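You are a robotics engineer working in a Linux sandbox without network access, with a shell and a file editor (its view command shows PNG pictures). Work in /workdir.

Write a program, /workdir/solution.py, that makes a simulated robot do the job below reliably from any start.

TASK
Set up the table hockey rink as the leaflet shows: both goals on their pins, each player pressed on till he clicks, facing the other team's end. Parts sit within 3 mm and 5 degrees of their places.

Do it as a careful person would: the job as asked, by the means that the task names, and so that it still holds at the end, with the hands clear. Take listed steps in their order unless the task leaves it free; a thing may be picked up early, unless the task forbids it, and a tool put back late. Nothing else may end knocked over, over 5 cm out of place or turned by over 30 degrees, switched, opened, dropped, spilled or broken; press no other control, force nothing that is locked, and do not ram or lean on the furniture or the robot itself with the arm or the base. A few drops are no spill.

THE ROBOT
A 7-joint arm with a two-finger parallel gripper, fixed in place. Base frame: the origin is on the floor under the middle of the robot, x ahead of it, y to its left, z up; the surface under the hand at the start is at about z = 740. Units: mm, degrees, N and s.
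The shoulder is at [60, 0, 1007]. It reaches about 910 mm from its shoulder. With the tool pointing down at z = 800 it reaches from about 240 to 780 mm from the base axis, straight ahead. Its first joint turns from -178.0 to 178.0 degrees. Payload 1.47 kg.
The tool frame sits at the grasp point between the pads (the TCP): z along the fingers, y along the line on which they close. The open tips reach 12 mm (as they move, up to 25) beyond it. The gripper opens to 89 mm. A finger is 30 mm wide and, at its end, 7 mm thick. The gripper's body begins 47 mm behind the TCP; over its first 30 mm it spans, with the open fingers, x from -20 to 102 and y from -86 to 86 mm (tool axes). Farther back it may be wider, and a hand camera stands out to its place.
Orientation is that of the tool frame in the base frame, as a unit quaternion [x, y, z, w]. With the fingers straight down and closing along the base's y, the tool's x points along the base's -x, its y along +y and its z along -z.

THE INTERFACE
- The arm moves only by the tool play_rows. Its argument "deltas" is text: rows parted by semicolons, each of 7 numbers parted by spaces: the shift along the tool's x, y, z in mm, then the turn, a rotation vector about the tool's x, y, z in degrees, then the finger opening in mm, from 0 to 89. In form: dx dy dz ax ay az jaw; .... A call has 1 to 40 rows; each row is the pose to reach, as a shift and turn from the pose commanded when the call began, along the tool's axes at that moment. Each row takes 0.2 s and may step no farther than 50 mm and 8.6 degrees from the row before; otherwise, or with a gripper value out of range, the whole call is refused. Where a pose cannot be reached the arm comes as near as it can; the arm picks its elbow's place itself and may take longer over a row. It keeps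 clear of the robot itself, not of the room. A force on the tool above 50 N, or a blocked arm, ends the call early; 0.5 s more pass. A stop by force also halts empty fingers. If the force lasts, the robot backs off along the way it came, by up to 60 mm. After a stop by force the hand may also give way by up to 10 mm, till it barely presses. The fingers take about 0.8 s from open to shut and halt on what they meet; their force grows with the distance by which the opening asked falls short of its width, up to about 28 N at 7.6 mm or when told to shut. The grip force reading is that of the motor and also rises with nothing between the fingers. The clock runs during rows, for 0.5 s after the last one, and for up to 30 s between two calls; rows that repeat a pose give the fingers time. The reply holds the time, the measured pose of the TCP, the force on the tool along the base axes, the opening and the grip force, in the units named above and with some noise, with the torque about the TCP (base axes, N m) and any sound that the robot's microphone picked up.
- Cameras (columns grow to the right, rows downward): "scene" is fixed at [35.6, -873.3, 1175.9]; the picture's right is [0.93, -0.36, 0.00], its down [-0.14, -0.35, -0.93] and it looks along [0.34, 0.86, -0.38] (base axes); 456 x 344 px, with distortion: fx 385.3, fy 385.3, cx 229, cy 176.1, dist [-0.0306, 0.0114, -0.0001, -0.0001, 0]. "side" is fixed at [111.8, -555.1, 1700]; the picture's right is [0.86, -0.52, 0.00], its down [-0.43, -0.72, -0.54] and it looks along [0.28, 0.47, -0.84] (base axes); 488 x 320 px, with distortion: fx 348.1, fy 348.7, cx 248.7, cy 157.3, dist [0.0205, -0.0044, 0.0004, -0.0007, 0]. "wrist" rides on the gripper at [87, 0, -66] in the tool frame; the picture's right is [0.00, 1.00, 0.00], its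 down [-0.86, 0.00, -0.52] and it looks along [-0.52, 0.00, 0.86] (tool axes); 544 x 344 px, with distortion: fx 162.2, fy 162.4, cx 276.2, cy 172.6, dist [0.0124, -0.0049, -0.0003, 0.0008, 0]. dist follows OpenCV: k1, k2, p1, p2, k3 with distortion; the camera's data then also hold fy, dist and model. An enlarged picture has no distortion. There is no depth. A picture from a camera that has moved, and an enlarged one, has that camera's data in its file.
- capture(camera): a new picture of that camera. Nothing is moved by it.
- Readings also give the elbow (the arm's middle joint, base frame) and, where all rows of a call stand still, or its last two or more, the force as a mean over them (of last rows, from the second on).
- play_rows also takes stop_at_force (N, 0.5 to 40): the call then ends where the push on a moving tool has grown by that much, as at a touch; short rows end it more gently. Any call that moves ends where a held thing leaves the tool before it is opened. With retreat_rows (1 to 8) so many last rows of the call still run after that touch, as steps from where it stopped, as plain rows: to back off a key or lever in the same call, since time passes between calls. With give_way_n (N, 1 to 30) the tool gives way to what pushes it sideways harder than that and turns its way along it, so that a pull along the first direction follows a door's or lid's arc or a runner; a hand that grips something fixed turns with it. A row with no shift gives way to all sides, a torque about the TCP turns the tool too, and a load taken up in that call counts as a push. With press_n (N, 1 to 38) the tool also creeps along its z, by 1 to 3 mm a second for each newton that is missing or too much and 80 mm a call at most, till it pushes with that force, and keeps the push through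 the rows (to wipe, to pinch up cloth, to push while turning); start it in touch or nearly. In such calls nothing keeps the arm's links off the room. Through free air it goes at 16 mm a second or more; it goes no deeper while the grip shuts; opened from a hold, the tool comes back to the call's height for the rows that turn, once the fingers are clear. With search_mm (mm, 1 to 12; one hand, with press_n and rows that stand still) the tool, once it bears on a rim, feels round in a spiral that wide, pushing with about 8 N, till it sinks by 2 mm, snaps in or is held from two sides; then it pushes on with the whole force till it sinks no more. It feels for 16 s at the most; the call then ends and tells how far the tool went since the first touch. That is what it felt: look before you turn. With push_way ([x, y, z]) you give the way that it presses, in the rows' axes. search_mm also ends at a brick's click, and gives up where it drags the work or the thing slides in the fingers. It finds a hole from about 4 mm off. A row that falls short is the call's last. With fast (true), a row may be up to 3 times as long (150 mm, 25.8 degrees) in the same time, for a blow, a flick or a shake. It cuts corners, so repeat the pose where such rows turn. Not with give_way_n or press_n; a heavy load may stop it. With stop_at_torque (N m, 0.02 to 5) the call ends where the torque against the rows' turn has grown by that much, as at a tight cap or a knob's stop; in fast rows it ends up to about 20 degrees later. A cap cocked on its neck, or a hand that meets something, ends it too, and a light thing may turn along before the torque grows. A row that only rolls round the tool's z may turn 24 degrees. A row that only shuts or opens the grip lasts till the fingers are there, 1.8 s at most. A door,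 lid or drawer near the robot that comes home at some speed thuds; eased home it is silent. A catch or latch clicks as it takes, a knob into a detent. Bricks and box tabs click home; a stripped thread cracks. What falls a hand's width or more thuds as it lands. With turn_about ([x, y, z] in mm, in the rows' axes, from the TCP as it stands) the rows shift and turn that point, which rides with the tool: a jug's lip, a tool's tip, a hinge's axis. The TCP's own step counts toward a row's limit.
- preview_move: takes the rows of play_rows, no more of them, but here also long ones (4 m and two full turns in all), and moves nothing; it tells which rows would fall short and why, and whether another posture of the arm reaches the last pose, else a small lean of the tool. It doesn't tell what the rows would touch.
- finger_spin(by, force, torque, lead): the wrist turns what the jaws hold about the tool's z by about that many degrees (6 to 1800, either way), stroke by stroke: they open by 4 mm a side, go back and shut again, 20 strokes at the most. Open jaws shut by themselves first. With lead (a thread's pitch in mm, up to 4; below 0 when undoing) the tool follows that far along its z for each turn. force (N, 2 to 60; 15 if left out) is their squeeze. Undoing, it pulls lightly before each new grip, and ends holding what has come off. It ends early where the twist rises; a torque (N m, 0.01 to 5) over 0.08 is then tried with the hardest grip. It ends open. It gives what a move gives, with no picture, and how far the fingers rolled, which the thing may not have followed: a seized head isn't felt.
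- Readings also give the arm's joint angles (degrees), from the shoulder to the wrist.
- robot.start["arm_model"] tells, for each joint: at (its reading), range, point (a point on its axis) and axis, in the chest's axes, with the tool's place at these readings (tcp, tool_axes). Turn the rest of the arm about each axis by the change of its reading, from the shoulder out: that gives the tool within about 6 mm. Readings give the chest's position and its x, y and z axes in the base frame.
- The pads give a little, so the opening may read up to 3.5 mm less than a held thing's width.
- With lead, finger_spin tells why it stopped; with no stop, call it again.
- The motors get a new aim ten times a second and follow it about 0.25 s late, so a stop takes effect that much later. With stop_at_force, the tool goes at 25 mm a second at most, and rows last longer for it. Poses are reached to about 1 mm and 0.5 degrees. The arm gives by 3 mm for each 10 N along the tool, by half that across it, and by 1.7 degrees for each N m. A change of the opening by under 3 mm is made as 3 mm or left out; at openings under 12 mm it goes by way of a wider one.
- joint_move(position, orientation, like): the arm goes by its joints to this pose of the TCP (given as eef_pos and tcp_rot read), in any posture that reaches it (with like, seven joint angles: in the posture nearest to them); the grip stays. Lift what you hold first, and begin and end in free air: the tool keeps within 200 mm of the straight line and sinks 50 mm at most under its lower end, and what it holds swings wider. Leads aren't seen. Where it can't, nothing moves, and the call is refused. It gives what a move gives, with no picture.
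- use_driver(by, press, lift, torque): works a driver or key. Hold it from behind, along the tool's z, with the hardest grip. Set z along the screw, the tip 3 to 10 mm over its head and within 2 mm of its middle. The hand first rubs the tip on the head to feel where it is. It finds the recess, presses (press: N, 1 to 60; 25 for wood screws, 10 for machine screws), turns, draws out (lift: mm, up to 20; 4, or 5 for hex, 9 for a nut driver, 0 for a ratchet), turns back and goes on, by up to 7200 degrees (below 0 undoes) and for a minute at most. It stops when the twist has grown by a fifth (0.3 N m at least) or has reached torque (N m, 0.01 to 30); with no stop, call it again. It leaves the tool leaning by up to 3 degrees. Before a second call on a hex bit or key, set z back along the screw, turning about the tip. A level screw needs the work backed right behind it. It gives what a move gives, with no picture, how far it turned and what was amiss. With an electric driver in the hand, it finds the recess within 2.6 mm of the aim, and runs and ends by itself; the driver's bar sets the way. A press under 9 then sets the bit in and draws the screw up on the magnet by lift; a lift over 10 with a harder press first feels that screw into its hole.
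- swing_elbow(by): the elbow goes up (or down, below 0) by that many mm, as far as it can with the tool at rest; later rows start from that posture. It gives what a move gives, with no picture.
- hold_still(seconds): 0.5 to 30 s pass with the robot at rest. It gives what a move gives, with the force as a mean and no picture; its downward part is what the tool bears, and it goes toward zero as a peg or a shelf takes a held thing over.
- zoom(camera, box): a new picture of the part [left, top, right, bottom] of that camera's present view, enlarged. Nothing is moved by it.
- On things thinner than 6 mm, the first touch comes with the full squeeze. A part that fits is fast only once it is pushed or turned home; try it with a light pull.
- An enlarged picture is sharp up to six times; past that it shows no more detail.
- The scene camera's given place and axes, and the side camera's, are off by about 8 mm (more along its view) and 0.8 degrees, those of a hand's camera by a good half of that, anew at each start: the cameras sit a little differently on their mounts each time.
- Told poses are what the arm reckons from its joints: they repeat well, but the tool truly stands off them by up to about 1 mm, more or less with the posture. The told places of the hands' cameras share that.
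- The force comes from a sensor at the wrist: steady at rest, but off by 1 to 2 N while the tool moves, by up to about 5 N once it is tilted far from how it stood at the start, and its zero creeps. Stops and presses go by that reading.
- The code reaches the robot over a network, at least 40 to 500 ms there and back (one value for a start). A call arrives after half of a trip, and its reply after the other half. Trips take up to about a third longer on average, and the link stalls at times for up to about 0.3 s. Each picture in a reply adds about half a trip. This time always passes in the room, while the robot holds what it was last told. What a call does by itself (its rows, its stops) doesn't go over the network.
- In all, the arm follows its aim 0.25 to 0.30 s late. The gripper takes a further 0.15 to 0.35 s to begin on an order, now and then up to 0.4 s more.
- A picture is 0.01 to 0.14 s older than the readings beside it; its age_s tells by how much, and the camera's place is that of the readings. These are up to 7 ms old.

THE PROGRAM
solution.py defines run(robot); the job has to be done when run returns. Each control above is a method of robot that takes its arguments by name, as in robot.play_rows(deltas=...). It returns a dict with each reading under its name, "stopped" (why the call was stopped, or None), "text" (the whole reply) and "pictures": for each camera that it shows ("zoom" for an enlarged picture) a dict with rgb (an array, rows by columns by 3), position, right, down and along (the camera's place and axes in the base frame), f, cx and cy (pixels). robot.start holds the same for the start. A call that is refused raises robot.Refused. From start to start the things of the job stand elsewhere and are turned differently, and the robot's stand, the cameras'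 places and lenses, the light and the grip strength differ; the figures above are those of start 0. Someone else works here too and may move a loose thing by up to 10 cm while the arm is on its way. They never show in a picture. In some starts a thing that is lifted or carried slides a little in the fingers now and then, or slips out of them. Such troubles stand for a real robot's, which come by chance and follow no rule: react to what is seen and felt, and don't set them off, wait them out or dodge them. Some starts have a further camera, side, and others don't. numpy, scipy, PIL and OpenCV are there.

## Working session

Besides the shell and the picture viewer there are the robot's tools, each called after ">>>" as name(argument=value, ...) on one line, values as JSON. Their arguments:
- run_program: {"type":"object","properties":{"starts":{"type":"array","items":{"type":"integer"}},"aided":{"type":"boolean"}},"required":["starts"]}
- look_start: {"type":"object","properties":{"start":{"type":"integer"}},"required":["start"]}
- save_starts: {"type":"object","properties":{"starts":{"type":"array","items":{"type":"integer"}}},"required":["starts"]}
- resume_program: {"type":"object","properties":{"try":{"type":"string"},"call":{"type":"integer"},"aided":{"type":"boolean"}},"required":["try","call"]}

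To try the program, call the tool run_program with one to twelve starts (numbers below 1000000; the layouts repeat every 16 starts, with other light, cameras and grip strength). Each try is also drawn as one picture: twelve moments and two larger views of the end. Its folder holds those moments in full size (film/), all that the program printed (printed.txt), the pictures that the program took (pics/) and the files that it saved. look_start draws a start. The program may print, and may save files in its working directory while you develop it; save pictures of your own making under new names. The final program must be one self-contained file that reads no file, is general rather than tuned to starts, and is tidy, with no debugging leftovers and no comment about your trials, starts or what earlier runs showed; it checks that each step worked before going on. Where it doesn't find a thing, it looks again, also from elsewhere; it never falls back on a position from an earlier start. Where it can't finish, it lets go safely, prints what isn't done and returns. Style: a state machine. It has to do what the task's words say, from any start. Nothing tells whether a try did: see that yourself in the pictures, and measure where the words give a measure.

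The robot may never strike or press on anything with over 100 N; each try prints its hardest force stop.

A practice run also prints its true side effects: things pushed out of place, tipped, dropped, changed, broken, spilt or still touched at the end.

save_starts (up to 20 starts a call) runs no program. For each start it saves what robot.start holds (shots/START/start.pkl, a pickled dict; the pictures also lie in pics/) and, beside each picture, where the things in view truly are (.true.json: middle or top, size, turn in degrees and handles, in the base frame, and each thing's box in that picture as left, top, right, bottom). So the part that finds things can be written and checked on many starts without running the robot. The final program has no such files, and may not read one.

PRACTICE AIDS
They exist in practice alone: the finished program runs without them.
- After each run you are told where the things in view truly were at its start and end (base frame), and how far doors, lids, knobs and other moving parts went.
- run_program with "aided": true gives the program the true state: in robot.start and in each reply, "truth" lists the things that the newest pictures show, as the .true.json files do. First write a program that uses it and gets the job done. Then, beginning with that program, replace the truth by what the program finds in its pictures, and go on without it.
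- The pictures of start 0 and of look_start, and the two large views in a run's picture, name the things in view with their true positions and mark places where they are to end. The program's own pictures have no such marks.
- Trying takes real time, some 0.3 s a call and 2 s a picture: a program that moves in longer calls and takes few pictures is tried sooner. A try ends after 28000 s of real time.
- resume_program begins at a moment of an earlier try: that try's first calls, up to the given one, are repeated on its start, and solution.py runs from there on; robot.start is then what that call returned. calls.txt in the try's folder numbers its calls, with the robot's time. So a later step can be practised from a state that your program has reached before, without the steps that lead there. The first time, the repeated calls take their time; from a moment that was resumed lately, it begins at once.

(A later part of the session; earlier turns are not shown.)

```bash
cd /workdir && cat src/40_arm* src/45_eye* src/50_world*
```

```text
# ---------------------------------------------------------------- the arm

SHOULDER = np.array([60.0, 0.0, 1007.0])
WIDE_OPEN = 89.0


class Setback(Exception):
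    """A step did not work."""


def bearing(point):
    return heading(np.asarray(point)[:2] - SHOULDER[:2])


def span(point):
    return float(np.linalg.norm(np.asarray(point)[:2] - SHOULDER[:2]))


def around_base(angle, distance, z):
    return np.r_[SHOULDER[:2] + distance * turn(EZ, angle)[:2, 0], z]


def pointing_down(yaw, lean=0.0):
    """Tool orientation with the camera on the side yaw; a lean swings the fingers toward that side."""
    return turn(EZ, yaw) @ turn(EX, 180) @ turn(EY, lean)


def yaw_of(tool):
    """Yaw of the upright tool orientation that is nearest to this one."""
    return np.degrees(np.arctan2(tool[1, 0] + tool[0, 1], tool[0, 0] - tool[1, 1]))


def twist_of(tool):
    """How far the camera side is turned away from pointing outward; the last joint turns against it."""
    return wrap(yaw_of(tool) - bearing(tool[:3, 3]))


def blend(start, end, fractions, sweep):
    """Tool poses between two, turning the way that keeps the last joint within its range.

    The way is straight or, with sweep, goes round the base."""
    ends = np.array([(*p[:3, 3], bearing(p[:3, 3]), span(p[:3, 3]), bearing(p[:3, 3]) + twist_of(p))
                     for p in (start, end)])
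    first, last = (turn(EZ, -yaw) @ at(pose, 0) for yaw, pose in zip(ends[:, 5], (start, end)))
    lean = to_steps(inverse(first) @ last)[3:]
    poses = []
    for t in fractions:
        x, y, z, angle, distance, yaw = (1 - t) * ends[0] + t * ends[1]
        poses.append(at(turn(EZ, yaw) @ first @ turn(t * lean), around_base(angle, distance, z) if sweep else (x, y, z)))
    return poses


def subdivide(poses, step, angle, sweep=False):
    """The path through the poses, after the first, in steps of at most so many mm and degrees."""
    path = []
    for start, end in zip(poses, poses[1:]):
        probes = blend(start, end, np.linspace(0, 1, 5), sweep)
        gaps = np.array([np.linalg.norm(to_steps(inverse(a) @ b).reshape(2, 3), axis=1)
                         for a, b in zip(probes, probes[1:])])
        count = max(1, int(np.ceil(len(gaps) * (gaps / (step, angle)).max())))
        path += blend(start, end, np.arange(1, count + 1) / count, sweep)
    return path


def tip_length(opening):
    """How far the finger tips reach beyond the TCP; they swing on an arc."""
    return np.sqrt(54.7 ** 2 - (opening / 2 - 9.5) ** 2) - 30


def gripper_boxes(opening):
    """Finger tips, fingers, knuckles, body, camera and flange as (low, high) corners in the tool frame."""
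    tip, half = tip_length(opening), opening / 2
    return np.array([((-15, -half - 7, tip - 17), (15, half + 7, tip)),
                     ((-15, -half - 15, tip - 45), (15, half + 15, tip - 17)),
                     ((-18, -half - 30, -47), (18, half + 30, tip - 45)),
                     ((-20, -half - 42, -77), (20, half + 42, -47)),
                     ((-38, -55, -160), (38, 55, -72)),
                     ((20, -20, -100), (104, 20, -47)),
                     ((-45, -45, -290), (45, 45, -160))])


def corners_of(box):
    return np.array(list(itertools.product(*np.transpose(box))))


class Chain:
    """The arm's joints: tells beforehand which poses it reaches, elbow up, and where its links then are."""

    ELBOW, WRIST, MOVING = 3, 5, [0, 1, 3, 4, 5, 6]

    def __init__(self, start, tool):
        model = start["arm_model"]
        self.zero, self.tool = np.array(model["at"]), tool
        self.points = np.array(model["point"]) + start["chest position"]
        self.axes = np.array([unit(axis) for axis in model["axis"]])
        self.low, self.high = np.array(model["range"]).T + [[5], [-5]]
        self.low[[1, self.ELBOW, self.WRIST]] = -45, 38, 6
        self.high[self.ELBOW] += 2

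    def forward(self, angles):
        frame = np.tile(np.eye(4), (len(angles), 1, 1))
        step, points, axes = frame.copy(), [], []
        for point, axis, change in zip(self.points, self.axes, np.radians(angles - self.zero).T):
            points.append(frame[:, :3, :3] @ point + frame[:, :3, 3])
            axes.append(frame[:, :3, :3] @ axis)
            step[:, :3, :3] = Rotation.from_rotvec(np.outer(change, axis)).as_matrix()
            step[:, :3, 3] = point - step[:, :3, :3] @ point
            frame = frame @ step
        return frame @ self.tool, np.stack(points, 1), np.stack(axes, 1)

    def solve(self, poses):
        """For each pose the joint angles, whether they reach it, and the places of the joints."""
        poses, lever = np.array(poses), 200.0
        angles = np.array([(bearing(p[:3, 3]), 20, 0, 100, 0, 70, -twist_of(p)) for p in poses])
        for _ in range(24):
            angles = np.clip(angles, self.low, self.high)
            tools, points, axes = self.forward(angles)
            tilt = Rotation.from_matrix(poses[:, :3, :3] @ tools[:, :3, :3].transpose(0, 2, 1)).as_rotvec()
            errors = np.c_[poses[:, :3, 3] - tools[:, :3, 3], lever * tilt]
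            rates = np.concatenate([np.cross(axes, tools[:, None, :3, 3] - points), lever * axes], 2)[:, self.MOVING]
            change = np.linalg.solve(rates @ rates.transpose(0, 2, 1) + 60 * np.eye(6), rates @ errors[..., None])[..., 0]
            angles[:, self.MOVING] += np.degrees(change / np.maximum(1, np.abs(change).max(1, keepdims=True) / 0.4))
        return angles, np.linalg.norm(errors, axis=1) < 1.0, points


class Arm:
    """Moves the tool to poses in the base frame and keeps the last readings."""

    def __init__(self, robot):
        self.robot = robot
        self.opening, self.clicks = WIDE_OPEN, 0
        self.note(robot.start)
        self.chain = Chain(robot.start, self.pose)

    def note(self, reply):
        self.pose = shift(reply["eef_pos"])
        self.pose[:3, :3] = Rotation.from_quat(reply["tcp_rot"]).as_matrix()
        self.angles, self.elbow = np.array(reply["joint angles"]), reply["elbow"]
        self.width, self.stopped = reply["width"], reply["stopped"]
        self.force = np.array(reply.get("mean force", reply["wrist_force"]), float)
        self.clicks += any(sound in str(reply.get("heard")) for sound in ("snap", "click"))

    def rows(self, origin, path):
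        return ";".join(" ".join(f"{v:.3f}" for v in (*to_steps(inverse(origin) @ pose), self.opening))
                        for pose in path)

    def play(self, path, **options):
        """Follows the path and comes to rest; tells whether it got through."""
        path = path + path[-1:] * 2
        origin = self.pose
        while path:
            count = next((k for k, pose in enumerate(path[:40])
                          if np.linalg.norm(to_steps(inverse(origin) @ pose)[3:]) > 150), min(len(path), 40))
            self.note(self.robot.play_rows(deltas=self.rows(origin, path[:count]), **options))
            origin, path = path[count - 1], path[count:]
            if self.stopped or not self.is_at(origin, 20):
                return False
        return True

    def is_at(self, pose, within):
        error = to_steps(inverse(self.pose) @ pose)
        return np.linalg.norm(error[:3]) < within and np.linalg.norm(error[3:]) < max(within / 2, 1.0)

    def move(self, *poses, step=30.0, sweep=False, within=2.5):
        if not self.play(subdivide([self.pose, *poses], step, 7.5, sweep)):
            raise Setback("the arm did not get through")
        for _ in range(2):
            if not self.is_at(poses[-1], within):
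                self.play(subdivide([self.pose, poses[-1]], 10, 7.5))
        if not self.is_at(poses[-1], 4):
            raise Setback("the arm fell short")

    def feel(self, *poses, force, step):
        """Goes through the poses; tells whether it touched something on the way."""
        self.play(subdivide([self.pose, *poses], step, 3), stop_at_force=force)
        return bool(self.stopped)

    def nudge(self, offset):
        self.play(subdivide([self.pose, shift(offset) @ self.pose], 6, 7.5))

    def grip(self, opening):
        self.opening = opening
        self.play([self.pose] * 2)

    def jump(self, pose):
        """Goes to the pose by the joints, into the elbow-up posture."""
        self.note(self.robot.joint_move(position=pose[:3, 3].tolist(),
                                        orientation=Rotation.from_matrix(pose[:3, :3]).as_quat().tolist(),
                                        like=self.chain.solve([pose])[0][0].tolist()))

    def raise_elbow(self):
        if self.chain.solve([self.pose])[2][0, Chain.ELBOW, 2] - self.elbow[2] > 25:
            self.note(self.robot.swing_elbow(by=250))
# ---------------------------------------------------------------- the hand camera

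class Eye:
    """Takes pictures with the hand camera and learns how that camera really sits on its mount."""

    def __init__(self, robot, arm):
        self.robot, self.arm = robot, arm
        picture = robot.start["pictures"]["wrist"]
        self.told = inverse(arm.pose) @ camera_pose(picture)
        self.focal, self.centre = picture["f"], np.array([picture["cx"], picture["cy"]])
        self.size = np.array(picture["rgb"].shape[1::-1], float)
        self.mount, self.balance = np.eye(4), np.ones(3)

    @property
    def in_tool(self):
        return self.told @ self.mount

    def look(self, point=None, extent=None):
        """The whole view, or so many mm around a point; what the gripper hides is blanked."""
        corner, size = np.zeros(2), self.size
        if point is not None:
            seen = apply(inverse(self.arm.pose @ self.in_tool), point)
            depth = max(seen[2], 10.0)
            size = self.size * np.clip(self.focal * extent * np.linalg.norm(seen) / depth ** 2 / self.size[1], 1 / 6, 1)
            corner = np.clip(self.centre + self.focal * seen[:2] / depth - size / 2, 0, self.size - size)
        reply = self.robot.zoom(camera="wrist", box=np.r_[corner, corner + size].round(2).tolist())
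        view = View(reply["pictures"]["zoom"], self.mount, self.balance)
        boxes = gripper_boxes(np.clip(self.arm.width, 0, WIDE_OPEN))
        for box, side in itertools.product(boxes[:3], (1, -1)):
            finger = corners_of(box)
            finger[:, 1] = side * np.maximum(finger[:, 1], self.arm.width / 2)
            view.blank(apply(self.arm.pose, finger))
        for box in boxes[3:5]:
            view.blank(apply(self.arm.pose, corners_of(box)))
        return view

    def calibrate(self, views, rink, reaches):
        """Fits the camera's mount and the rink's pose together to views of the markings; returns that pose."""
        for reach in reaches:
            found = [edges for edges in (find_edges(view, MARKINGS, rink, reach) for view in views) if edges]
            if not found:
                break
            weights = np.concatenate([edges.weights for edges in found])

            def changed(steps):
                return self.mount @ from_steps(steps[:6]), moved(rink, np.r_[steps[6:9], 0, 0, steps[9]], np.zeros(3))

            def misses(mount, pose):
                return np.concatenate([edges.misses(inverse(edges.view.told @ mount) @ pose) for edges in found])

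            def residuals(steps):
                mount, pose = changed(steps)
                return np.r_[soft * misses(mount, pose), to_steps(mount) * (0.3, 0.3, 0.3, 2, 2, 2), 0.02 * steps]

            for scale in (1.0, 0.6, 0.4):
                soft = soften(misses(self.mount, rink), weights, scale * max(reach, 1.5))
                self.mount, rink = changed(solve_step(residuals, 10))
            for view in views:
                view.pose = view.told @ self.mount
        return rink

    def balance_on(self, views, rink):
        """Takes the colour cast from the ice, which is neutral."""
        spots = apply(rink, np.stack(np.meshgrid(np.arange(-130, 131, 13), np.arange(-110, 111, 11), 0), -1)[:, :, 0])
        colours = np.vstack([view.sample(view.rgb, view.project(spots)).reshape(-1, 3) for view in views])
        colours = colours[(colours.min(1) > 70) & (colours.max(1) < 240)]
        if len(colours) > 50:
            self.balance = self.balance / np.clip(np.median(colours / colours.mean(1, keepdims=True), 0), 0.85, 1.15)


# ---------------------------------------------------------------- finding the rink and the leaflet

def flat_prior(pose, firmness):
    """Keeps a fit level and at the height of this pose, and holds it there with the given firmness."""
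    return lambda other: to_steps(inverse(pose) @ other) * (firmness, firmness, 30, 100, 100, 3 * firmness)


def team_ends(view, rink):
    """Above zero if the handles and the discs have the colours that this pose of the rink asks for."""
    spots = [(team, corners.mean(0) + (np.sign(corners[0, 0]) * 12, 0, 3)) for team, corners in HANDLES]
    spots += [(team, (side * x, side * y, 0)) for side, team in SIDES for x, y in RED_PINS]
    redness = cv2.GaussianBlur((view.maps[RED] - view.maps[BLUE]) * view.free, (0, 0), 2)
    values = view.sample(redness, view.project(apply(rink, [[point for _, point in spots]])))[0]
    return float(values @ [1 if team == RED else -1 for team, _ in spots])


def search_rink(view, level):
    """The pose of the rink that fits the picture best, and its support."""
    cell, half = 6.0, 56
    grid = np.stack(np.meshgrid(np.arange(-450, 1250, cell), np.arange(-1100, 1100, cell), level), -1)[:, :, 0]
    pixels = view.project(grid)
    free = view.sample(view.free, pixels)
    merit = np.dstack([(2 * view.sample(view.maps[WHITE], pixels) - 1) * free,
                       view.sample(view.maps[CREASE], pixels) * free])
    local = np.abs(np.stack(np.meshgrid(*[cell * np.arange(-half, half + 1)] * 2), -1))
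    crease = np.linalg.norm(local - (177.5, 0), axis=2) < 37
    inside, near = (np.all(local < RINK_HALF + extra, axis=2) for extra in (0, 40))
    template = np.dstack([1.0 * (inside & ~crease) - 1.0 * (near & ~inside), 12.0 * crease]).astype(np.float32)
    guesses = []
    for yaw in range(0, 180, 3):
        turned = cv2.warpAffine(template, cv2.getRotationMatrix2D((half, half), -yaw, 1), template.shape[:2])
        _, score, _, (column, row) = cv2.minMaxLoc(cv2.matchTemplate(merit, turned, cv2.TM_CCORR))
        guesses.append((score, shift(grid[row + half, column + half]) @ turn(EZ, yaw)))
    fits = [fit_pose(MARKINGS, guess @ turn(EZ, flip), [view], (20, 14, 9, 5, 3), flat_prior(guess @ turn(EZ, flip), 0))
            for _, guess in sorted(guesses, key=lambda guess: -guess[0])[:4] for flip in (0, 180)]
    rink, support = max(fits, key=lambda fit: fit[1])
    return (rink if team_ends(view, rink) > 0 else rink @ turn(EZ, 180)), support


def leaflet_pose(behind, offset, distance, yaw):
    """Frame at the middle of the leaflet's lower edge, x along that edge and y up the sheet."""
    return behind @ shift(offset, distance, -ICE_HEIGHT) @ turn(EZ, yaw) @ turn(EX, 90 - LEAFLET_LEAN)


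def search_leaflet(view, behind):
    """The leaflet's pose and how clearly its outline stands out; behind is the rink's frame with y away."""
    half = LEAFLET_WIDTH / 2

    def outline(inset):
        return np.vstack([np.linspace((-half + 10, inset, 0), (half - 10, inset, 0), 30)]
                         + [np.linspace((x, 10, 0), (x, 170, 0), 15) for x in (inset - half, half - inset)])

    r, g, b = np.moveaxis(view.rgb, -1, 0)
    paleness = cv2.dilate(b / (r + 15) * ramp(g, 30, 90), np.ones((2, 2)))
    slides = np.arange(-300, 301, 4.0)
    best = (0.0, None)
    for distance, yaw in itertools.product(range(150, 331, 4), range(-16, 17, 2)):
        pose = leaflet_pose(behind, 0, distance, yaw)
        inner, outer = (view.project(apply(pose, outline(inset) + slides[:, None, None] * EX)) for inset in (5, -6))
        rise = (view.sample(paleness, inner) - view.sample(paleness, outer)) * view.sample(view.free, outer)
        scores = np.clip(rise / 0.15, -0.5, 1).mean(1)
        if scores.max() > best[0]:
            best = (float(scores.max()), pose @ shift(slides[scores.argmax()], 0, 0))
    return best[1], best[0]
# ---------------------------------------------------------------- what is known of the table

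@dataclass(eq=False)
class Place:
    """Where a part belongs, in the rink's frame."""
    kind: Kind
    pose: np.ndarray
    step: int
    done: bool = False
    tries: int = 0

    def __str__(self):
        return f"{self.kind.name} at ({self.pose[0, 3]:.0f}, {self.pose[1, 3]:.0f}) on the rink"


@dataclass(eq=False)
class Load:
    """A part in the fingers, with its pose in the tool frame."""
    kind: Kind
    pose: np.ndarray


def sheet(pose, width):
    return apply(pose, np.vstack([segment((-width / 2, y, 0), (width / 2, y, 0), 20)
                                  for y in np.linspace(0, LEAFLET_LENGTH, 16)]))


def distance_to_boxes(points, boxes):
    gaps = np.maximum(np.maximum(boxes[:, 0] - points[:, None], points[:, None] - boxes[:, 1]), 0)
    return np.sqrt((gaps ** 2).sum(2).min(initial=1e4))


class World:
    COLUMN = np.vstack([np.c_[disc(*SHOULDER[:2], 75, 16), np.full(16, z)] for z in range(740, 1100, 30)])
    LINK_RADIUS = 55.0

    def __init__(self, chain):
        self.chain = chain
        self.rink = self.leaflet = None
        self.loose, self.unclear = [], []
        self.places = [Place(kind, pose, number) for number, step in enumerate(leaflet_steps()) for kind, pose in step]

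    @property
    def ice(self):
        return self.rink[2, 3]

    @property
    def table(self):
        return self.ice - ICE_HEIGHT

    @property
    def behind(self):
        """The rink's frame, turned so that y points away from the robot."""
        return self.rink @ turn(EZ, 0 if apply(inverse(self.rink), SHOULDER)[1] < 0 else 180)

    @property
    def seated(self):
        return [Part(place.kind, self.rink @ place.pose) for place in self.places if place.done]

    def level(self, points):
        """Height of the surface under the points."""
        on_ice = np.all(np.abs(apply(inverse(self.rink), points)[..., :2]) < RINK_HALF, axis=-1)
        return np.where(on_ice, self.ice, self.table)

    def obstacles(self, without=None):
        leaflet = (sheet(leaflet_pose(self.behind, 0, 165, 0), 800) if self.leaflet is None
                   else sheet(self.leaflet, LEAFLET_WIDTH + 20))
        parts = [apply(part.pose, part.kind.filling) for part in self.loose + self.seated if part is not without]
        return np.vstack([apply(self.rink, RINK_OBSTACLES), leaflet, *parts])

    def clearance(self, poses, opening, without=None, load=None):
        """How far the arm and its load stay from everything at each tool pose; below zero if it is out of reach."""
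        _, reached, joints = self.chain.solve(poses)
        cloud, boxes = self.obstacles(without), gripper_boxes(opening)
        links = np.linspace(joints[:, Chain.WRIST], joints[:, Chain.ELBOW], 5)
        gaps = np.minimum(cKDTree(cloud).query(links)[0], links[..., 2] - self.ice - BOARD_HEIGHT).min(0) - self.LINK_RADIUS
        gaps[~reached] = -1
        cloud, corners = np.r_[cloud, self.COLUMN], np.vstack([corners_of(box) for box in boxes[1:]])
        for index in np.flatnonzero(gaps > 0):
            near, outer = apply(inverse(poses[index]), cloud), apply(poses[index], corners)
            near = near[(np.abs(near[:, :2]).max(1) < 145) & (near[:, 2] < 110)]
            gaps[index] = min(gaps[index], distance_to_boxes(near, boxes), (outer[:, 2] - self.level(outer)).min())
            if load:
                gaps[index] = min(gaps[index], distance_to_boxes(apply(inverse(load.pose), near), load.kind.shape.box[None]))
        return gaps

    def blank_parts(self, view, without=None, margin=2.0):
        for part in self.loose + self.seated:
            if part is not without:
                view.blank(apply(part.pose, part.kind.shape.corners), margin)
        return view

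    def blank_around(self, view, point, without=None):
        """A copy of the view without the things that could be taken for a part at this point, or hide it."""
        view = self.blank_parts(view.fork(), without)
        if self.level(point) == self.table:
            view.blank(apply(self.rink, corners_of([(*-RINK_HALF, -ICE_HEIGHT), (*RINK_HALF, BOARD_HEIGHT)])))
            for _, corners in HANDLES:
                view.blank(apply(self.rink, corners), 1.0)
        return view

    def blobs(self, view):
        """Red and blue patches that nothing known accounts for, as (colour, point, mask), largest first."""
        view = self.blank_parts(view.fork(), margin=6.0)
        for _, corners in HANDLES:
            view.blank(apply(self.rink, corners), 4.0)
        for colour, outline in MARKINGS.patches:
            if colour in (RED, BLUE):
                view.blank(apply(self.rink, np.c_[outline, np.zeros(len(outline))]), 3.0)
        if self.leaflet is not None:
            view.blank(apply(self.leaflet, corners_of([(-LEAFLET_WIDTH / 2, 0, 0), (LEAFLET_WIDTH / 2, LEAFLET_LENGTH, 0)])))
        found = []
        for colour in (RED, BLUE):
            strong = (view.maps[colour] * view.free > 0.5).astype(np.uint8)
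            count, labels = cv2.connectedComponents(cv2.dilate(strong, np.ones((5, 5))))
            for label in range(1, count):
                pixels = np.argwhere((labels == label) & (strong > 0))[:, ::-1]
                point = view.on_level(pixels.mean(0), self.ice + 14)
                point = view.on_level(pixels.mean(0), self.level(point) + 14)
                depth = apply(inverse(view.pose), point)[2]
                area = len(pixels) * depth ** 3 / view.focal ** 2 / np.linalg.norm(point - view.pose[:3, 3])
                if 50 < area < 3000 and 110 < span(point) < 1000 and view.steepness(point) > 25:
                    found.append((area, colour, point, labels == label))
        return [blob[1:] for blob in sorted(found, key=lambda blob: -blob[0])]
```

```bash
cd /workdir && cat src/60_plan*
```

```text
# ---------------------------------------------------------------- planning

SEAT, RIGHT, SHIFT = "seat", "stand up", "bring nearer"
TIP_GAP, APPROACH, LIFT, LEAST_GAP = 2.5, 55.0, 40.0, 1.0


@dataclass(eq=False)
class Grasp:
    """A way to take a part: to seat it, to stand it up on the ice, or only to lay it on the ice."""
    purpose: str
    tool: np.ndarray
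    opening: float
    load: Load
    cost: float

    @property
    def approach(self):
        return self.tool @ shift(0, 0, -APPROACH)

    @property
    def way(self):
        return [self.tool @ shift(0, 0, -back) for back in (0, 15, 32, APPROACH)] + [raised(self.tool, LIFT)]


def crowding(gap):
    return max(0.0, 8.0 - gap) ** 2 / 12


def top_grasps(part):
    opening = WIDE_OPEN if part.kind.is_goal else 42.0
    for side in (0, 180):
        tool = part.pose @ shift(part.kind.crown) @ pointing_down(side)
        tool = at(pointing_down(yaw_of(tool)), tool[:3, 3])
        yield Grasp(SEAT, tool, opening, Load(part.kind, inverse(tool) @ part.pose), side / 180)


def leaning_grasp(part, level, purpose, yaw, lean, skew, cost, waist=None):
    """The grasp with the camera toward yaw; the closing fingers will turn the part by the skew."""
    waist = apply(part.pose, part.kind.waist) if waist is None else waist
    tool, tip = pointing_down(yaw + skew, lean), tip_length(20)
    sine, cosine = np.sin(np.radians(lean)), np.cos(np.radians(lean))
    tool = at(tool, waist - apply(tool, (-8 * sine, 0, tip - 10)))
    tool[2, 3] = max(tool[2, 3] - 4, level + TIP_GAP + tip * cosine + 15 * abs(sine))
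    seen = apply(inverse(tool) @ part.pose, part.kind.filling)
    between = seen[(np.abs(seen[:, 0]) < 19) & (seen[:, 2] < tip + 3), 1]
    tool = tool @ shift(0, (between.min() + between.max()) / 2, 0)
    opening = min(4 * np.ceil((np.ptp(between) + 12) / 4), WIDE_OPEN)
    pose = inverse(tool) @ shift(waist) @ turn(EZ, skew) @ shift(-waist) @ part.pose
    seen = apply(pose, part.kind.filling)
    between = seen[(np.abs(seen[:, 0]) < 15) & (seen[:, 2] < tip), 1]
    load = Load(part.kind, shift(0, -(between.min() + between.max()) / 2, 0) @ pose)
    return Grasp(purpose, tool, opening, load, cost + abs(skew) / 8)


def direct_grasps(part, level):
    """Grasps that bring the part a step on: onto its pins if it stands, else onto its feet."""
    if is_upright(part.pose):
        return list(top_grasps(part))
    up = part.pose[:3, 2]
    yaws = [heading(up)] if abs(up[2]) < 0.7 else [heading(part.pose[:3, 0]) + side for side in (0, 180)]
    return [leaning_grasp(part, level, RIGHT, yaw, lean, skew, cost) for yaw in yaws
            for lean, cost in ((-20, 0), (-28, 0.5), (-10, 0.7)) for skew in (0, -14, 14)]


def shifting_grasps(part, level, off_centre):
    """Grasps from all sides, for parts that are far, near or hemmed in."""
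    lying = not is_upright(part.pose) and abs(part.pose[2, 2]) < 0.7
    lengthwise = part.pose[:3, 2 if lying else 1]
    crosswise = unit(np.cross(EZ, lengthwise))
    along, across = (0,), (0,)
    if off_centre:
        along, across = (-18, 18) if part.kind.is_goal else (-16, -30, 8) if lying else (-8, 8), (-9, 9)
    holds = [(quarter, apply(part.pose, part.kind.waist) + offset * lengthwise, abs(offset) / 15, (0, -15, 15, -30, 30))
             for quarter in (0, 2) for offset in along]
    holds += [(quarter, part.middle + offset * crosswise, 3 * (not part.kind.is_goal), (0, -8, 8))
              for quarter in (1, 3) for offset in across]
    return [leaning_grasp(part, level, SHIFT, heading(lengthwise) + 90 * quarter, lean, skew, 8 + cost + abs(lean) / 20, hold)
            for quarter, hold, cost, skews in holds for skew in skews for lean in range(-60, 61, 15)]


def usable(world, part, grasps, near=None):
    """The grasps that are in reach and clear of other things, best first; those like the tool pose near come earlier."""
    good = []
    for opening in {grasp.opening for grasp in grasps}:
        group = [grasp for grasp in grasps if grasp.opening == opening]
        gaps = world.clearance([pose for grasp in group for pose in grasp.way], opening, part)
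        for grasp, gap in zip(group, gaps.reshape(len(group), -1).min(1)):
            if gap > LEAST_GAP:
                detour = 0 if near is None else np.linalg.norm(to_steps(inverse(near) @ grasp.tool)[3:])
                good.append((grasp.cost + crowding(gap) + min(detour / 4, 3), grasp))
    return [grasp for _, grasp in sorted(good, key=lambda entry: entry[0])]


def free_spots(world, without, count=14):
    """Points on the ice with much room around them, spread over the rink."""
    grid = np.stack(np.meshgrid(np.arange(-200, 201, 8.0), np.arange(-100, 101, 8.0), 0), -1).reshape(-1, 3)
    spots, cloud = apply(world.rink, grid), world.obstacles(without)
    tall = cloud[cloud[:, 2] > world.ice + BOARD_HEIGHT + 5]
    room = np.minimum(cKDTree(cloud[:, :2]).query(spots[:, :2])[0], cKDTree(tall[:, :2]).query(spots[:, :2])[0] - 15)
    room = np.minimum(room, cKDTree(MARKINGS.points[MARKINGS.colours == BLACK]).query(grid)[0] + 16)
    chosen = []
    while len(chosen) < count and room.max() > 28:
        chosen.append(spots[room.argmax()])
        room[np.linalg.norm(spots - chosen[-1], axis=1) < 40] = 0
    return chosen


def resting_attitude(load, tool, purpose):
    """How the load is to be set down: as it hangs from the tool, or turned toward upright."""
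    attitude = at(tool @ load.pose, 0)
    if purpose == SHIFT:
        return attitude
    up = attitude[:3, 2]
    if up[2] < -0.7:
        return turn(tool[:3, 1], 90) @ attitude
    return turn(unit(np.cross(up, EZ) + 1e-9), angle_between(up, EZ)) @ attitude


def staging_pose(world, load, attitude, opening, without=None):
    """Where on the ice to set the load down so that the next grasp is easy; None if there is no room."""
    poses = [resting_pose(load.kind.shape, turn(EZ, yaw) @ attitude, spot, world.ice)
             for spot in free_spots(world, without) for yaw in range(0, 360, 20)]
    tools = [pose @ inverse(load.pose) for pose in poses]
    ways = [way for tool in tools for way in (tool, raised(tool, 35), tool @ shift(0, 0, -45))]
    gaps = world.clearance(ways, opening, without, load).reshape(-1, 3).min(1) if poses else []
    angles = world.chain.solve(tools)[0] if poses else []
    options = [(crowding(gap - 4) + max(0, abs(q[6]) - 135) / 15 + max(0, 60 - q[3]) / 10 + max(0, 35 - q[5]) / 10
                + span(pose[:3, 3]) / 600, pose) for pose, gap, q in zip(poses, gaps, angles) if gap > 3]
    best = (np.inf, None)
    for cost, pose in sorted(options, key=lambda option: option[0])[:25]:
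        if cost < best[0]:
            following = usable(world, without, direct_grasps(Part(load.kind, pose), world.ice)[::3 - 2 * is_upright(pose)])
            best = min(best, (cost + following[0].cost if following else np.inf, pose), key=lambda option: option[0])
    return best[1]


def seating_works(world, grasp, place, part):
    tool = world.rink @ place.pose @ inverse(grasp.load.pose)
    return world.clearance([raised(tool, up) for up in (0, 25, 50, 80)], grasp.opening, part).min() > LEAST_GAP


def plan_grasp(world, part, place, near=None):
    """The best grasp of the part that can also be carried through; None if there is none."""
    level = float(world.level(part.middle))
    for family in (direct_grasps, partial(shifting_grasps, off_centre=False), partial(shifting_grasps, off_centre=True)):
        for grasp in usable(world, part, family(part, level), near)[:6]:
            if grasp.purpose == SEAT:
                if seating_works(world, grasp, place, part):
                    return grasp
            elif staging_pose(world, grasp.load, resting_attitude(grasp.load, grasp.tool, grasp.purpose),
                              grasp.opening, part) is not None:
                return grasp
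    return None


def route(world, start, end, opening, load=None):
    """Poses that lead from start to end over everything on the table, as low as is safe; None if there are none."""
    gaps = world.clearance([start, end], opening, load=load)
    need = min(15.0, gaps[gaps > 0].min(initial=15.0) - 0.5)

    def lifted(pose, z):
        options = [at(pose, around_base(bearing(pose[:3, 3]), span(pose[:3, 3]) - back, max(z, pose[2, 3])))
                   for back in (0, 30, -30, 70, -70, 120)]
        return options[int(np.argmax(world.chain.solve(options)[1]))]

    best = (0.0, None)
    for height in (0, 110, 145, 180, 230, 290):
        first, last = (lifted(pose, world.table + height) for pose in (start, end))
        middle = blend(first, last, [0.5], True)[0]
        upright = [at(pointing_down(yaw_of(pose)), around_base(bearing(pose[:3, 3]), np.clip(span(pose[:3, 3]), 330, 500), pose[2, 3]))
                   for pose in (first, middle, last)]
        for between in ([], upright[1:2], upright[::2]):
            way = [first, *between, last, end]
            path = subdivide([start, *way], 20, 10, True)
            leaving = 8 if gaps[0] > 0 else 45
            path = [pose for pose in path if np.linalg.norm(pose[:2, 3] - start[:2, 3]) > 8
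                    or abs(pose[2, 3] - start[2, 3]) > leaving]
            gap = world.clearance(path + [end], opening, load=load).min()
            if gap >= need:
                return way
            best = max(best, (gap, way), key=lambda option: option[0])
    return best[1]


def viewpoint(world, camera, point, height, twists=(0, 90, -90), backs=range(-200, 400, 25)):
    """A tool pose that shows the point above the fingers, from as steeply as the arm can."""
    options = []
    for twist, back in itertools.product(twists, backs):
        position = around_base(bearing(point), max(span(point) - back, 1), world.table + height)
        yaw = bearing(point) + twist
        ahead = np.degrees(np.arctan2((point - position) @ turn(EZ, yaw)[:3, 0], height))
        tool = pointing_down(yaw, np.clip(ahead + 18, -10, 60))
        options.append((abs(back) + abs(twist), at(tool, position - apply(tool, camera[:3, 3]))))
    return first_free(world, [tool for _, tool in sorted(options, key=lambda option: option[0])])


def first_free(world, tools):
    """The first of the tool poses that is easily reached and well clear of everything."""
    angles = world.chain.solve(tools)[0]
    easy = (world.clearance(tools, WIDE_OPEN) > 30) & (angles[:, 3] > 50) & (angles[:, 1] > -35) & (angles[:, 5] > 15)
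    if not easy.any():
        raise Setback("there is nowhere to look from")
    return tools[int(np.argmax(easy))]
```

```bash
cd /workdir && cat src/70_job*
```

```text
# ---------------------------------------------------------------- the job

TABLE_HEIGHT, LOOK_HEIGHT, MOST_TRIES, MOST_SETBACKS = 740.0, 300.0, 12, 40
MAIN_STATIONS = ((-370, 110), (-370, -120), (0, -205), (370, -120), (370, 110))
MORE_STATIONS = ((200, 215), (-200, 215), (-130, 0), (130, 0), (-190, -215), (190, -215),
                 (540, 0), (-540, 0), (520, 240), (-520, 240), (480, -260), (-480, -260))
GRIP_PUSH, HEAD_PUSH, GOAL_PUSH, MOST_PRESSES = 19.0, 45.0, 7.0, 3


class Job:
    """The state machine: each state is a method that returns the next state."""

    def __init__(self, robot):
        self.robot = robot
        self.arm = Arm(robot)
        self.eye = Eye(robot, self.arm)
        self.world = World(self.arm.chain)
        self.place = self.part = self.grasp = self.load = None
        self.dismissed, self.setbacks, self.presses = [], 0, 0

    def run(self):
        state = self.find_rink
        while state:
            try:
                state = state()
            except (Setback, self.robot.Refused) as setback:
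                print(f"{state.__name__}: {setback}")
                self.setbacks += 1
                state = self.after_setback(state)

    def after_setback(self, state):
        if state == self.finish:
            return self.report
        if self.world.rink is None or self.setbacks > MOST_SETBACKS:
            return self.finish
        return self.find_rink if state in (self.find_rink, self.calibrate, self.find_leaflet) else self.recover

    # ---- moving and looking

    def go(self, pose, opening=None):
        """Travels over everything to the pose, with the load if there is one."""
        arm = self.arm
        if opening is not None:
            arm.opening = opening
        opening = max(arm.opening, min(arm.width, WIDE_OPEN))
        way = route(self.world, arm.pose, pose, opening, self.load)
        if way is None:
            self.retire()
            way = route(self.world, arm.pose, pose, opening, self.load)
        if way is None:
            raise Setback("there is no free way")
        arm.move(*way, step=30 if self.load else 45, sweep=True)
        arm.raise_elbow()

    def retire(self):
        """Rises out of a tight spot and takes an easy posture high over the table."""
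        arm, height = self.arm, self.world.table + 300
        arm.play(subdivide([arm.pose, raised(arm.pose, np.clip(height - arm.pose[2, 3], 0, 140))], 20, 7))
        angle = np.clip(bearing(arm.pose[:3, 3]), -120, 120)
        arm.jump(at(pointing_down(angle), around_base(angle, 420, height)))

    def visit(self, point, height=LOOK_HEIGHT):
        self.go(viewpoint(self.world, self.eye.in_tool, point, height), WIDE_OPEN)

    def scan(self):
        """Brings the list of loose parts up to date with what the camera sees from here."""
        world, view = self.world, self.eye.look()
        world.loose = [part for part in world.loose if view.steepness(part.middle) < 45
                       or not is_gone(world.blank_around(view, part.middle, part), part)]
        while blobs := world.blobs(view):
            colour, point, mask = blobs[0]
            view.free[mask] = 0
            world.unclear = [other for other in world.unclear if np.linalg.norm(other - point) > 40]
            if any(np.linalg.norm(other - point) < 15 for other in self.dismissed):
                continue
            part = self.identify(point, colour) if view.steepness(point) > 52 else None
            if part and part.trusted:
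                world.loose.append(part)
            elif view.steepness(point) > 75:
                self.dismissed.append(point)
            else:
                world.unclear.append(point)
        world.unclear = [point for point in world.unclear
                         if all(np.linalg.norm(part.middle - point) > 45 for part in world.loose)]

    def identify(self, point, colour):
        view = self.world.blank_around(self.eye.look(point, 140), point)
        kinds = [kind for kind in KINDS.values() if kind.colour == colour]
        return recognise(view, kinds, point, float(self.world.level(point)), 30)

    def look_again(self, part):
        """Refines a loose part's pose from close by; tells whether it is still where it was."""
        world, before = self.world, part.pose
        view = world.blank_around(self.eye.look(part.middle, 120), part.middle, part)
        fit = refine(view, part.kind, part.pose, float(world.level(part.middle)))
        if fit.trusted and np.abs(to_steps(inverse(before) @ fit.pose) / (1, 1, 1, 3, 3, 4)).max() < 6:
            part.pose = fit.pose
            return True
        world.loose.remove(part)
        return False

    def check_rink(self, view):
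        """Follows the rink if it has been moved."""
        world = self.world
        view = world.blank_parts(view.fork())
        pose, support = fit_pose(MARKINGS, world.rink, [view], (6, 3, 1.5), flat_prior(world.rink, 0))
        if support < 0.3:
            found, found_support = search_rink(view, world.ice)
            if found_support > support + 0.15:
                world.rink = found
        elif np.abs(to_steps(inverse(world.rink) @ pose)).max() > 2.5:
            world.rink = pose

    def check_grip(self):
        if self.arm.width < 4:
            self.load = None
            raise Setback("the fingers are empty")

    def measure_load(self, view):
        """Finds how the load sits in the fingers, also if it has slid; returns the support of the fit."""
        load, shape = self.load, self.load.kind.shape

        def fit(guess):
            return track(shape, self.arm.pose @ guess, view, lambda pose: to_steps(
                inverse(self.arm.pose) @ pose @ inverse(guess)) * (0.1, 0.2, 0.1, 0.2, 0.1, 0.2))

        pose, support = fit(load.pose)
        if support < 0.45:
            slides = itertools.product((0, -6, 6), (0, 7, 14), (0, -14, 14))
            other = max((fit(shift(x, 0, z + 12) @ turn(EY, tilt) @ shift(0, 0, -12) @ load.pose) for x, z, tilt in slides),
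                        key=lambda result: result[1])
            pose, support = other if other[1] > support + 0.08 else (pose, support)
        if support > 0.3:
            load.pose = inverse(self.arm.pose) @ pose
        return support

    def look_at_load(self, extent):
        self.check_grip()
        return self.eye.look(apply(self.arm.pose @ self.load.pose, self.load.kind.shape.middle), extent)

    def let_go(self, back=45.0):
        self.arm.grip(min(self.arm.width + 18, WIDE_OPEN))
        self.load = None
        self.arm.move(self.arm.pose @ shift(0, 0, -back), step=12)

    # ---- states: getting to know the table

    def find_rink(self):
        for angle, distance in ((20, 380), (-15, 400), (55, 400), (-55, 400), (95, 400), (-95, 400)):
            self.arm.jump(at(pointing_down(angle, 20), around_base(angle, distance, 1140)))
            self.arm.play([self.arm.pose])
            rink, _ = search_rink(self.eye.look(), TABLE_HEIGHT + ICE_HEIGHT)
            _, support = fit_pose(MARKINGS, rink, [self.eye.look(rink[:3, 3], 330)], (9, 5, 3), lambda pose: [])
            if support > 0.3:
                self.world.rink = rink
                return self.calibrate
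        raise Setback("the rink is not to be seen")

    def calibrate(self):
        world, eye, views = self.world, self.eye, []
        behind = world.behind
        for x, twist, lean, height in ((0, 0, 20, 300), (-60, -90, 25, 220), (-100, -80, -10, 190),
                                       (100, 80, -10, 190), (60, 90, 35, 220)):
            point = apply(behind, (x, 0, 0))
            tool = pointing_down(bearing(point) + twist, lean)
            aim = (tool @ eye.told @ turn(EX, 12))[:3, 2]
            spot = point - aim * height / -aim[2] - apply(tool, eye.told[:3, 3])
            self.go(first_free(world, [at(tool, spot + back * behind[:3, 1]) for back in (0, -40, 40, -80, 80, -120, 120)]))
            views.append(eye.look(point, 330))
            world.rink = eye.calibrate(views, world.rink, (14, 9, 5, 3))
        world.rink = eye.calibrate(views, world.rink, (2, 1.5, 1, 0.8))
        if sum(team_ends(view, world.rink) for view in views) < 0:
            world.rink = world.rink @ turn(EZ, 180)
        eye.balance_on(views, world.rink)
        return self.find_leaflet

    def find_leaflet(self):
        """Till the leaflet is found, the arm keeps out of the whole strip behind the rink."""
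        world = self.world
        for side in (0, 150, -150):
            tool = world.behind @ shift(side, 0, 260) @ pointing_down(90, 38)
            self.go(first_free(world, [shift(back * world.behind[:3, 1]) @ tool for back in (0, -40, 40, -80, 80)]))
            leaflet, clearness = search_leaflet(self.eye.look(), world.behind)
            if clearness > 0.45:
                world.leaflet = leaflet
                break
        return self.survey

    def survey(self):
        self.search(MAIN_STATIONS, lambda: False)
        self.search(MORE_STATIONS, lambda: len(self.world.loose) + len(self.world.seated) >= len(self.world.places))
        return self.choose

    def search(self, stations, enough):
        """Scans from above the stations, and above what was unclear, till there is enough."""
        world = self.world
        points, visits = [apply(world.behind, (x, y, 14 - ICE_HEIGHT)) for x, y in stations], 0
        while points and not enough():
            follow = stations is not MAIN_STATIONS and world.unclear and visits < 12
            if follow:
                world.unclear.sort(key=lambda point: np.linalg.norm(point - world.rink[:3, 3]))
                point, visits = world.unclear.pop(0), visits + 1
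            else:
                point = points.pop(0)
            self.visit(point, 240 if follow else LOOK_HEIGHT)
            self.scan()
            world.unclear = [other for other in world.unclear if np.linalg.norm(other - point) > 40]

    # ---- states: one part after another

    def candidates(self, place):
        return [part for part in self.world.loose if part.kind is place.kind]

    def choose(self):
        world = self.world
        waiting = [place for place in world.places if not place.done]
        if not waiting:
            return self.final_check
        waiting = [place for place in waiting if place.step == waiting[0].step and place.tries < MOST_TRIES]
        if not waiting:
            return self.finish
        if not any(self.candidates(place) for place in waiting):
            self.dismissed = []
            self.scan()
            self.search(((0, 0),) + MAIN_STATIONS + MORE_STATIONS, lambda: any(self.candidates(place) for place in waiting))
        pairs = [(place, part) for place in waiting for part in self.candidates(place)]
        pairs.sort(key=lambda pair: (world.level(pair[1].middle) < world.ice, pair[0].tries,
                                     np.linalg.norm(pair[1].middle - (world.rink @ pair[0].pose)[:3, 3])))
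        for self.place, self.part in pairs:
            self.grasp = plan_grasp(world, self.part, self.place)
            if self.grasp:
                self.place.tries += 1
                return self.approach
        for place in waiting:
            place.tries += MOST_TRIES // 3
        raise Setback(f"no {waiting[0].kind.name} can be taken" if pairs else f"no {waiting[0].kind.name} is to be seen")

    def approach(self):
        world, part = self.world, self.part
        for _ in range(3):
            self.go(self.grasp.approach, self.grasp.opening)
            if not self.look_again(part):
                self.visit(part.middle, 240)
                self.scan()
                return self.choose
            self.scan()
            if part not in world.loose:
                return self.choose
            self.grasp = plan_grasp(world, part, self.place, self.arm.pose)
            if not self.grasp:
                return self.choose
            if self.arm.is_at(self.grasp.approach, 16):
                return self.take
        return self.choose

    def take(self):
        arm, grasp = self.arm, self.grasp
        arm.opening = grasp.opening
        arm.move(grasp.approach, grasp.tool @ shift(0, 0, -36), step=15, within=1.0)
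        touched = arm.feel(grasp.tool, force=5, step=6)
        if touched and not arm.is_at(grasp.tool, 3):
            arm.move(grasp.approach, step=15)
            self.world.loose.remove(self.part)
            raise Setback("something is in the way of the fingers")
        if not touched and not arm.is_at(grasp.tool, 1.2):
            arm.feel(grasp.tool, force=5, step=2)
        short = arm.pose[2, 3] - grasp.tool[2, 3]
        self.load = Load(grasp.load.kind, inverse(raised(grasp.tool, short)) @ grasp.tool @ grasp.load.pose)
        self.world.loose.remove(self.part)
        arm.grip(0)
        self.check_grip()
        arm.move(raised(arm.pose, LIFT), step=12)
        self.measure_load(self.look_at_load(110))
        return self.carry_to_pins if grasp.purpose == SEAT else self.set_down

    def set_down(self):
        """Stands or lays the load on a free part of the ice."""
        arm, world, load = self.arm, self.world, self.load
        purpose = SHIFT if self.grasp.purpose == SHIFT else RIGHT
        pose = staging_pose(world, load, resting_attitude(load, self.grasp.tool, purpose), min(arm.width + 18, WIDE_OPEN))
        if pose is None:
            raise Setback("there is no room on the ice")
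        self.go(raised(pose @ inverse(load.pose), 35))
        self.measure_load(self.look_at_load(110))
        pose = resting_pose(load.kind.shape, resting_attitude(load, arm.pose, purpose),
                            apply(pose, load.kind.shape.middle), world.ice)
        tool = pose @ inverse(load.pose)
        arm.move(raised(tool, 25), step=10)
        if not (arm.feel(raised(tool, 7), force=2.5, step=4) or arm.feel(raised(arm.pose, -17), force=2.5, step=1)):
            self.check_grip()
            raise Setback("the part does not reach the ice")
        self.check_grip()
        world.loose.append(Part(load.kind, shift(arm.pose[:3, 3] - tool[:3, 3]) @ pose))
        world.loose[-1].pose[2, 3] = pose[2, 3]
        self.let_go()
        return self.choose

    def carry_to_pins(self):
        arm, world, load = self.arm, self.world, self.load
        self.go(raised(world.rink @ self.place.pose @ inverse(load.pose), 70))
        view = self.look_at_load(400)
        view.blank(apply(arm.pose @ load.pose, load.kind.shape.corners), 3)
        self.check_rink(view)
        self.measure_load(self.look_at_load(110))
        return self.seat

    def aim(self):
        """Hovers with the load just over its pins; returns the pose that it is to have on them."""
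        arm, world, load = self.arm, self.world, self.load
        target = world.rink @ self.place.pose
        for _ in range(3):
            hover = raised(target @ inverse(load.pose), PIN_HEIGHT + 8)
            arm.move(at(hover, np.r_[hover[:2, 3], max(hover[2, 3], arm.pose[2, 3])]), hover, step=12)
            view = self.look_at_load(170)
            self.measure_load(view)
            view.blank(apply(arm.pose @ load.pose, load.kind.shape.corners), 2)
            around = fit_pose(MARKINGS, world.rink, [world.blank_parts(view)], (3, 1.5, 0.8), flat_prior(world.rink, 0.5))
            target = (around[0] if around[1] > 0.25 else world.rink) @ self.place.pose
            error = to_steps(inverse(raised(target, PIN_HEIGHT + 8)) @ arm.pose @ load.pose)
            if np.linalg.norm(error[:3]) < 4 and np.linalg.norm(error[3:]) < 2.5:
                break
        return target

    def offset(self, target):
        """Where the load's foot is from where it should be, in base axes."""
        return (self.arm.pose @ self.load.pose)[:3, 3] - target[:3, 3]

    def seat(self):
        arm, load = self.arm, self.load
        for dodge in ((0, 0), (0, 0), (1.5, 0), (-1.5, 0), (0, 1.5), (0, -1.5)):
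            target = self.aim() @ shift(*dodge, 0)
            arm.move(raised(target @ inverse(load.pose), PIN_HEIGHT + 5), step=5, within=1.0)
            arm.clicks = self.presses = 0
            home = shift(-self.offset(target)) @ arm.pose
            arm.feel(raised(home, PIN_HEIGHT + 3), raised(home, -3), force=5, step=1.5)
            self.check_grip()
            if self.offset(target)[2] < 6:
                return self.press_in_grip
            arm.move(raised(arm.pose, 10), step=5)
        self.grasp.purpose = RIGHT
        return self.set_down

    def push(self, force, depth):
        """Pushes down in steps till a click, this force or this depth, and takes the push back.

        A sideways load jams the pin and the arm yields outward as it pushes, so each step also steers."""
        arm = self.arm
        start, total, at_full = arm.pose[:3, 3], np.zeros(3), 0
        inward = -turn(EZ, bearing(start))[:2, 0]
        for _ in range(24):
            if arm.clicks or at_full > 2 or arm.pose[2, 3] < start[2] - depth:
                break
            down = np.clip((force - arm.force[2]) / 1.6, 0, 2.5)
            aside = arm.force[:2] / 8 - (arm.pose[:2, 3] - start[:2])
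            step = np.r_[0.28 * down * inward + np.clip(0.7 * aside, -1.2, 1.2), -down]
            arm.nudge(step)
            total, at_full = total + step, at_full + (down < 1)
        if total[2] < 0:
            arm.nudge(-total * np.clip(1 + (start[2] - arm.pose[2, 3] - 1) / total[2], 0, 1))

    def press_in_grip(self):
        self.push(GOAL_PUSH if self.load.kind.is_goal else GRIP_PUSH, 7)
        self.let_go()
        return self.inspect

    def press_on_head(self):
        """Presses with the tips of the shut fingers, for a player that needs more than the grip holds."""
        arm = self.arm
        self.presses += 1
        head = apply(self.world.rink @ self.place.pose, (0, 0, PLAYER_HEIGHT + tip_length(0)))
        tool = at(pointing_down(yaw_of(arm.pose)), head)
        arm.opening = 0
        arm.move(raised(tool, 20), step=12)
        arm.grip(0)
        arm.move(raised(tool, 8), step=5, within=1.2)
        if arm.feel(raised(tool, -5), force=3, step=1):
            self.push(HEAD_PUSH, 7)
        arm.move(raised(arm.pose, 20), step=5)
        arm.grip(42)
        return self.inspect

    def inspect(self):
        """A player can no longer be turned once he has clicked, so the measure is stricter before."""
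        world, place, fast = self.world, self.place, self.arm.clicks > 0
        target = world.rink @ place.pose
        view = world.blank_parts(self.eye.look(apply(target, place.kind.shape.middle), 130), margin=0.5)
        pose, support = track(place.kind.shape, target, view,
                              lambda other: to_steps(inverse(target) @ other) * (0.1, 0.1, 0.5, 1, 1, 0))
        if support < 0.3:
            raise Setback(f"the {place} is not to be seen")
        error = to_steps(inverse(target) @ pose)
        away, turned = np.linalg.norm(error.reshape(2, 3), axis=1)
        if fast or place.kind.is_goal:
            place.done = away < 3 and turned < 5
        elif away < 4 and abs(error[5]) < 2 + place.tries / 6 and self.presses < MOST_PRESSES:
            return self.press_on_head
        if place.done:
            print(f"{place}: set")
        else:
            world.loose.append(Part(place.kind, pose))
        return self.choose

    def recover(self):
        arm = self.arm
        if self.load and arm.width > 4:
            arm.move(raised(arm.pose, 30), step=10)
            self.measure_load(self.look_at_load(110))
            return self.set_down
        self.load = None
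        lost = np.r_[arm.pose[:2, 3], self.world.ice]
        arm.opening = min(max(arm.opening, 40), WIDE_OPEN)
        arm.play(subdivide([arm.pose, arm.pose @ shift(0, 0, -40)], 12, 7))
        self.dismissed = []
        self.visit(lost)
        self.scan()
        return self.choose

    # ---- states: the end

    def final_check(self):
        world = self.world
        self.visit(world.rink[:3, 3])
        view = self.eye.look(world.rink[:3, 3], 330)
        self.check_rink(view)
        for place in world.places:
            place.done = not is_gone(view, Part(place.kind, world.rink @ place.pose))
        return self.finish if all(place.done for place in world.places) else self.choose

    def finish(self):
        arm = self.arm
        if self.load:
            arm.feel(at(arm.pose, np.r_[arm.pose[:2, 3], self.world.table]), force=3, step=4)
            self.let_go()
        if self.world.rink is not None:
            self.visit(self.world.rink[:3, 3])
        return self.report

    def report(self):
        missing = [str(place) for place in self.world.places if not place.done]
        print("Not done: " + "; ".join(missing) if missing else "The rink is set up.")


def run(robot):
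    Job(robot).run()
```

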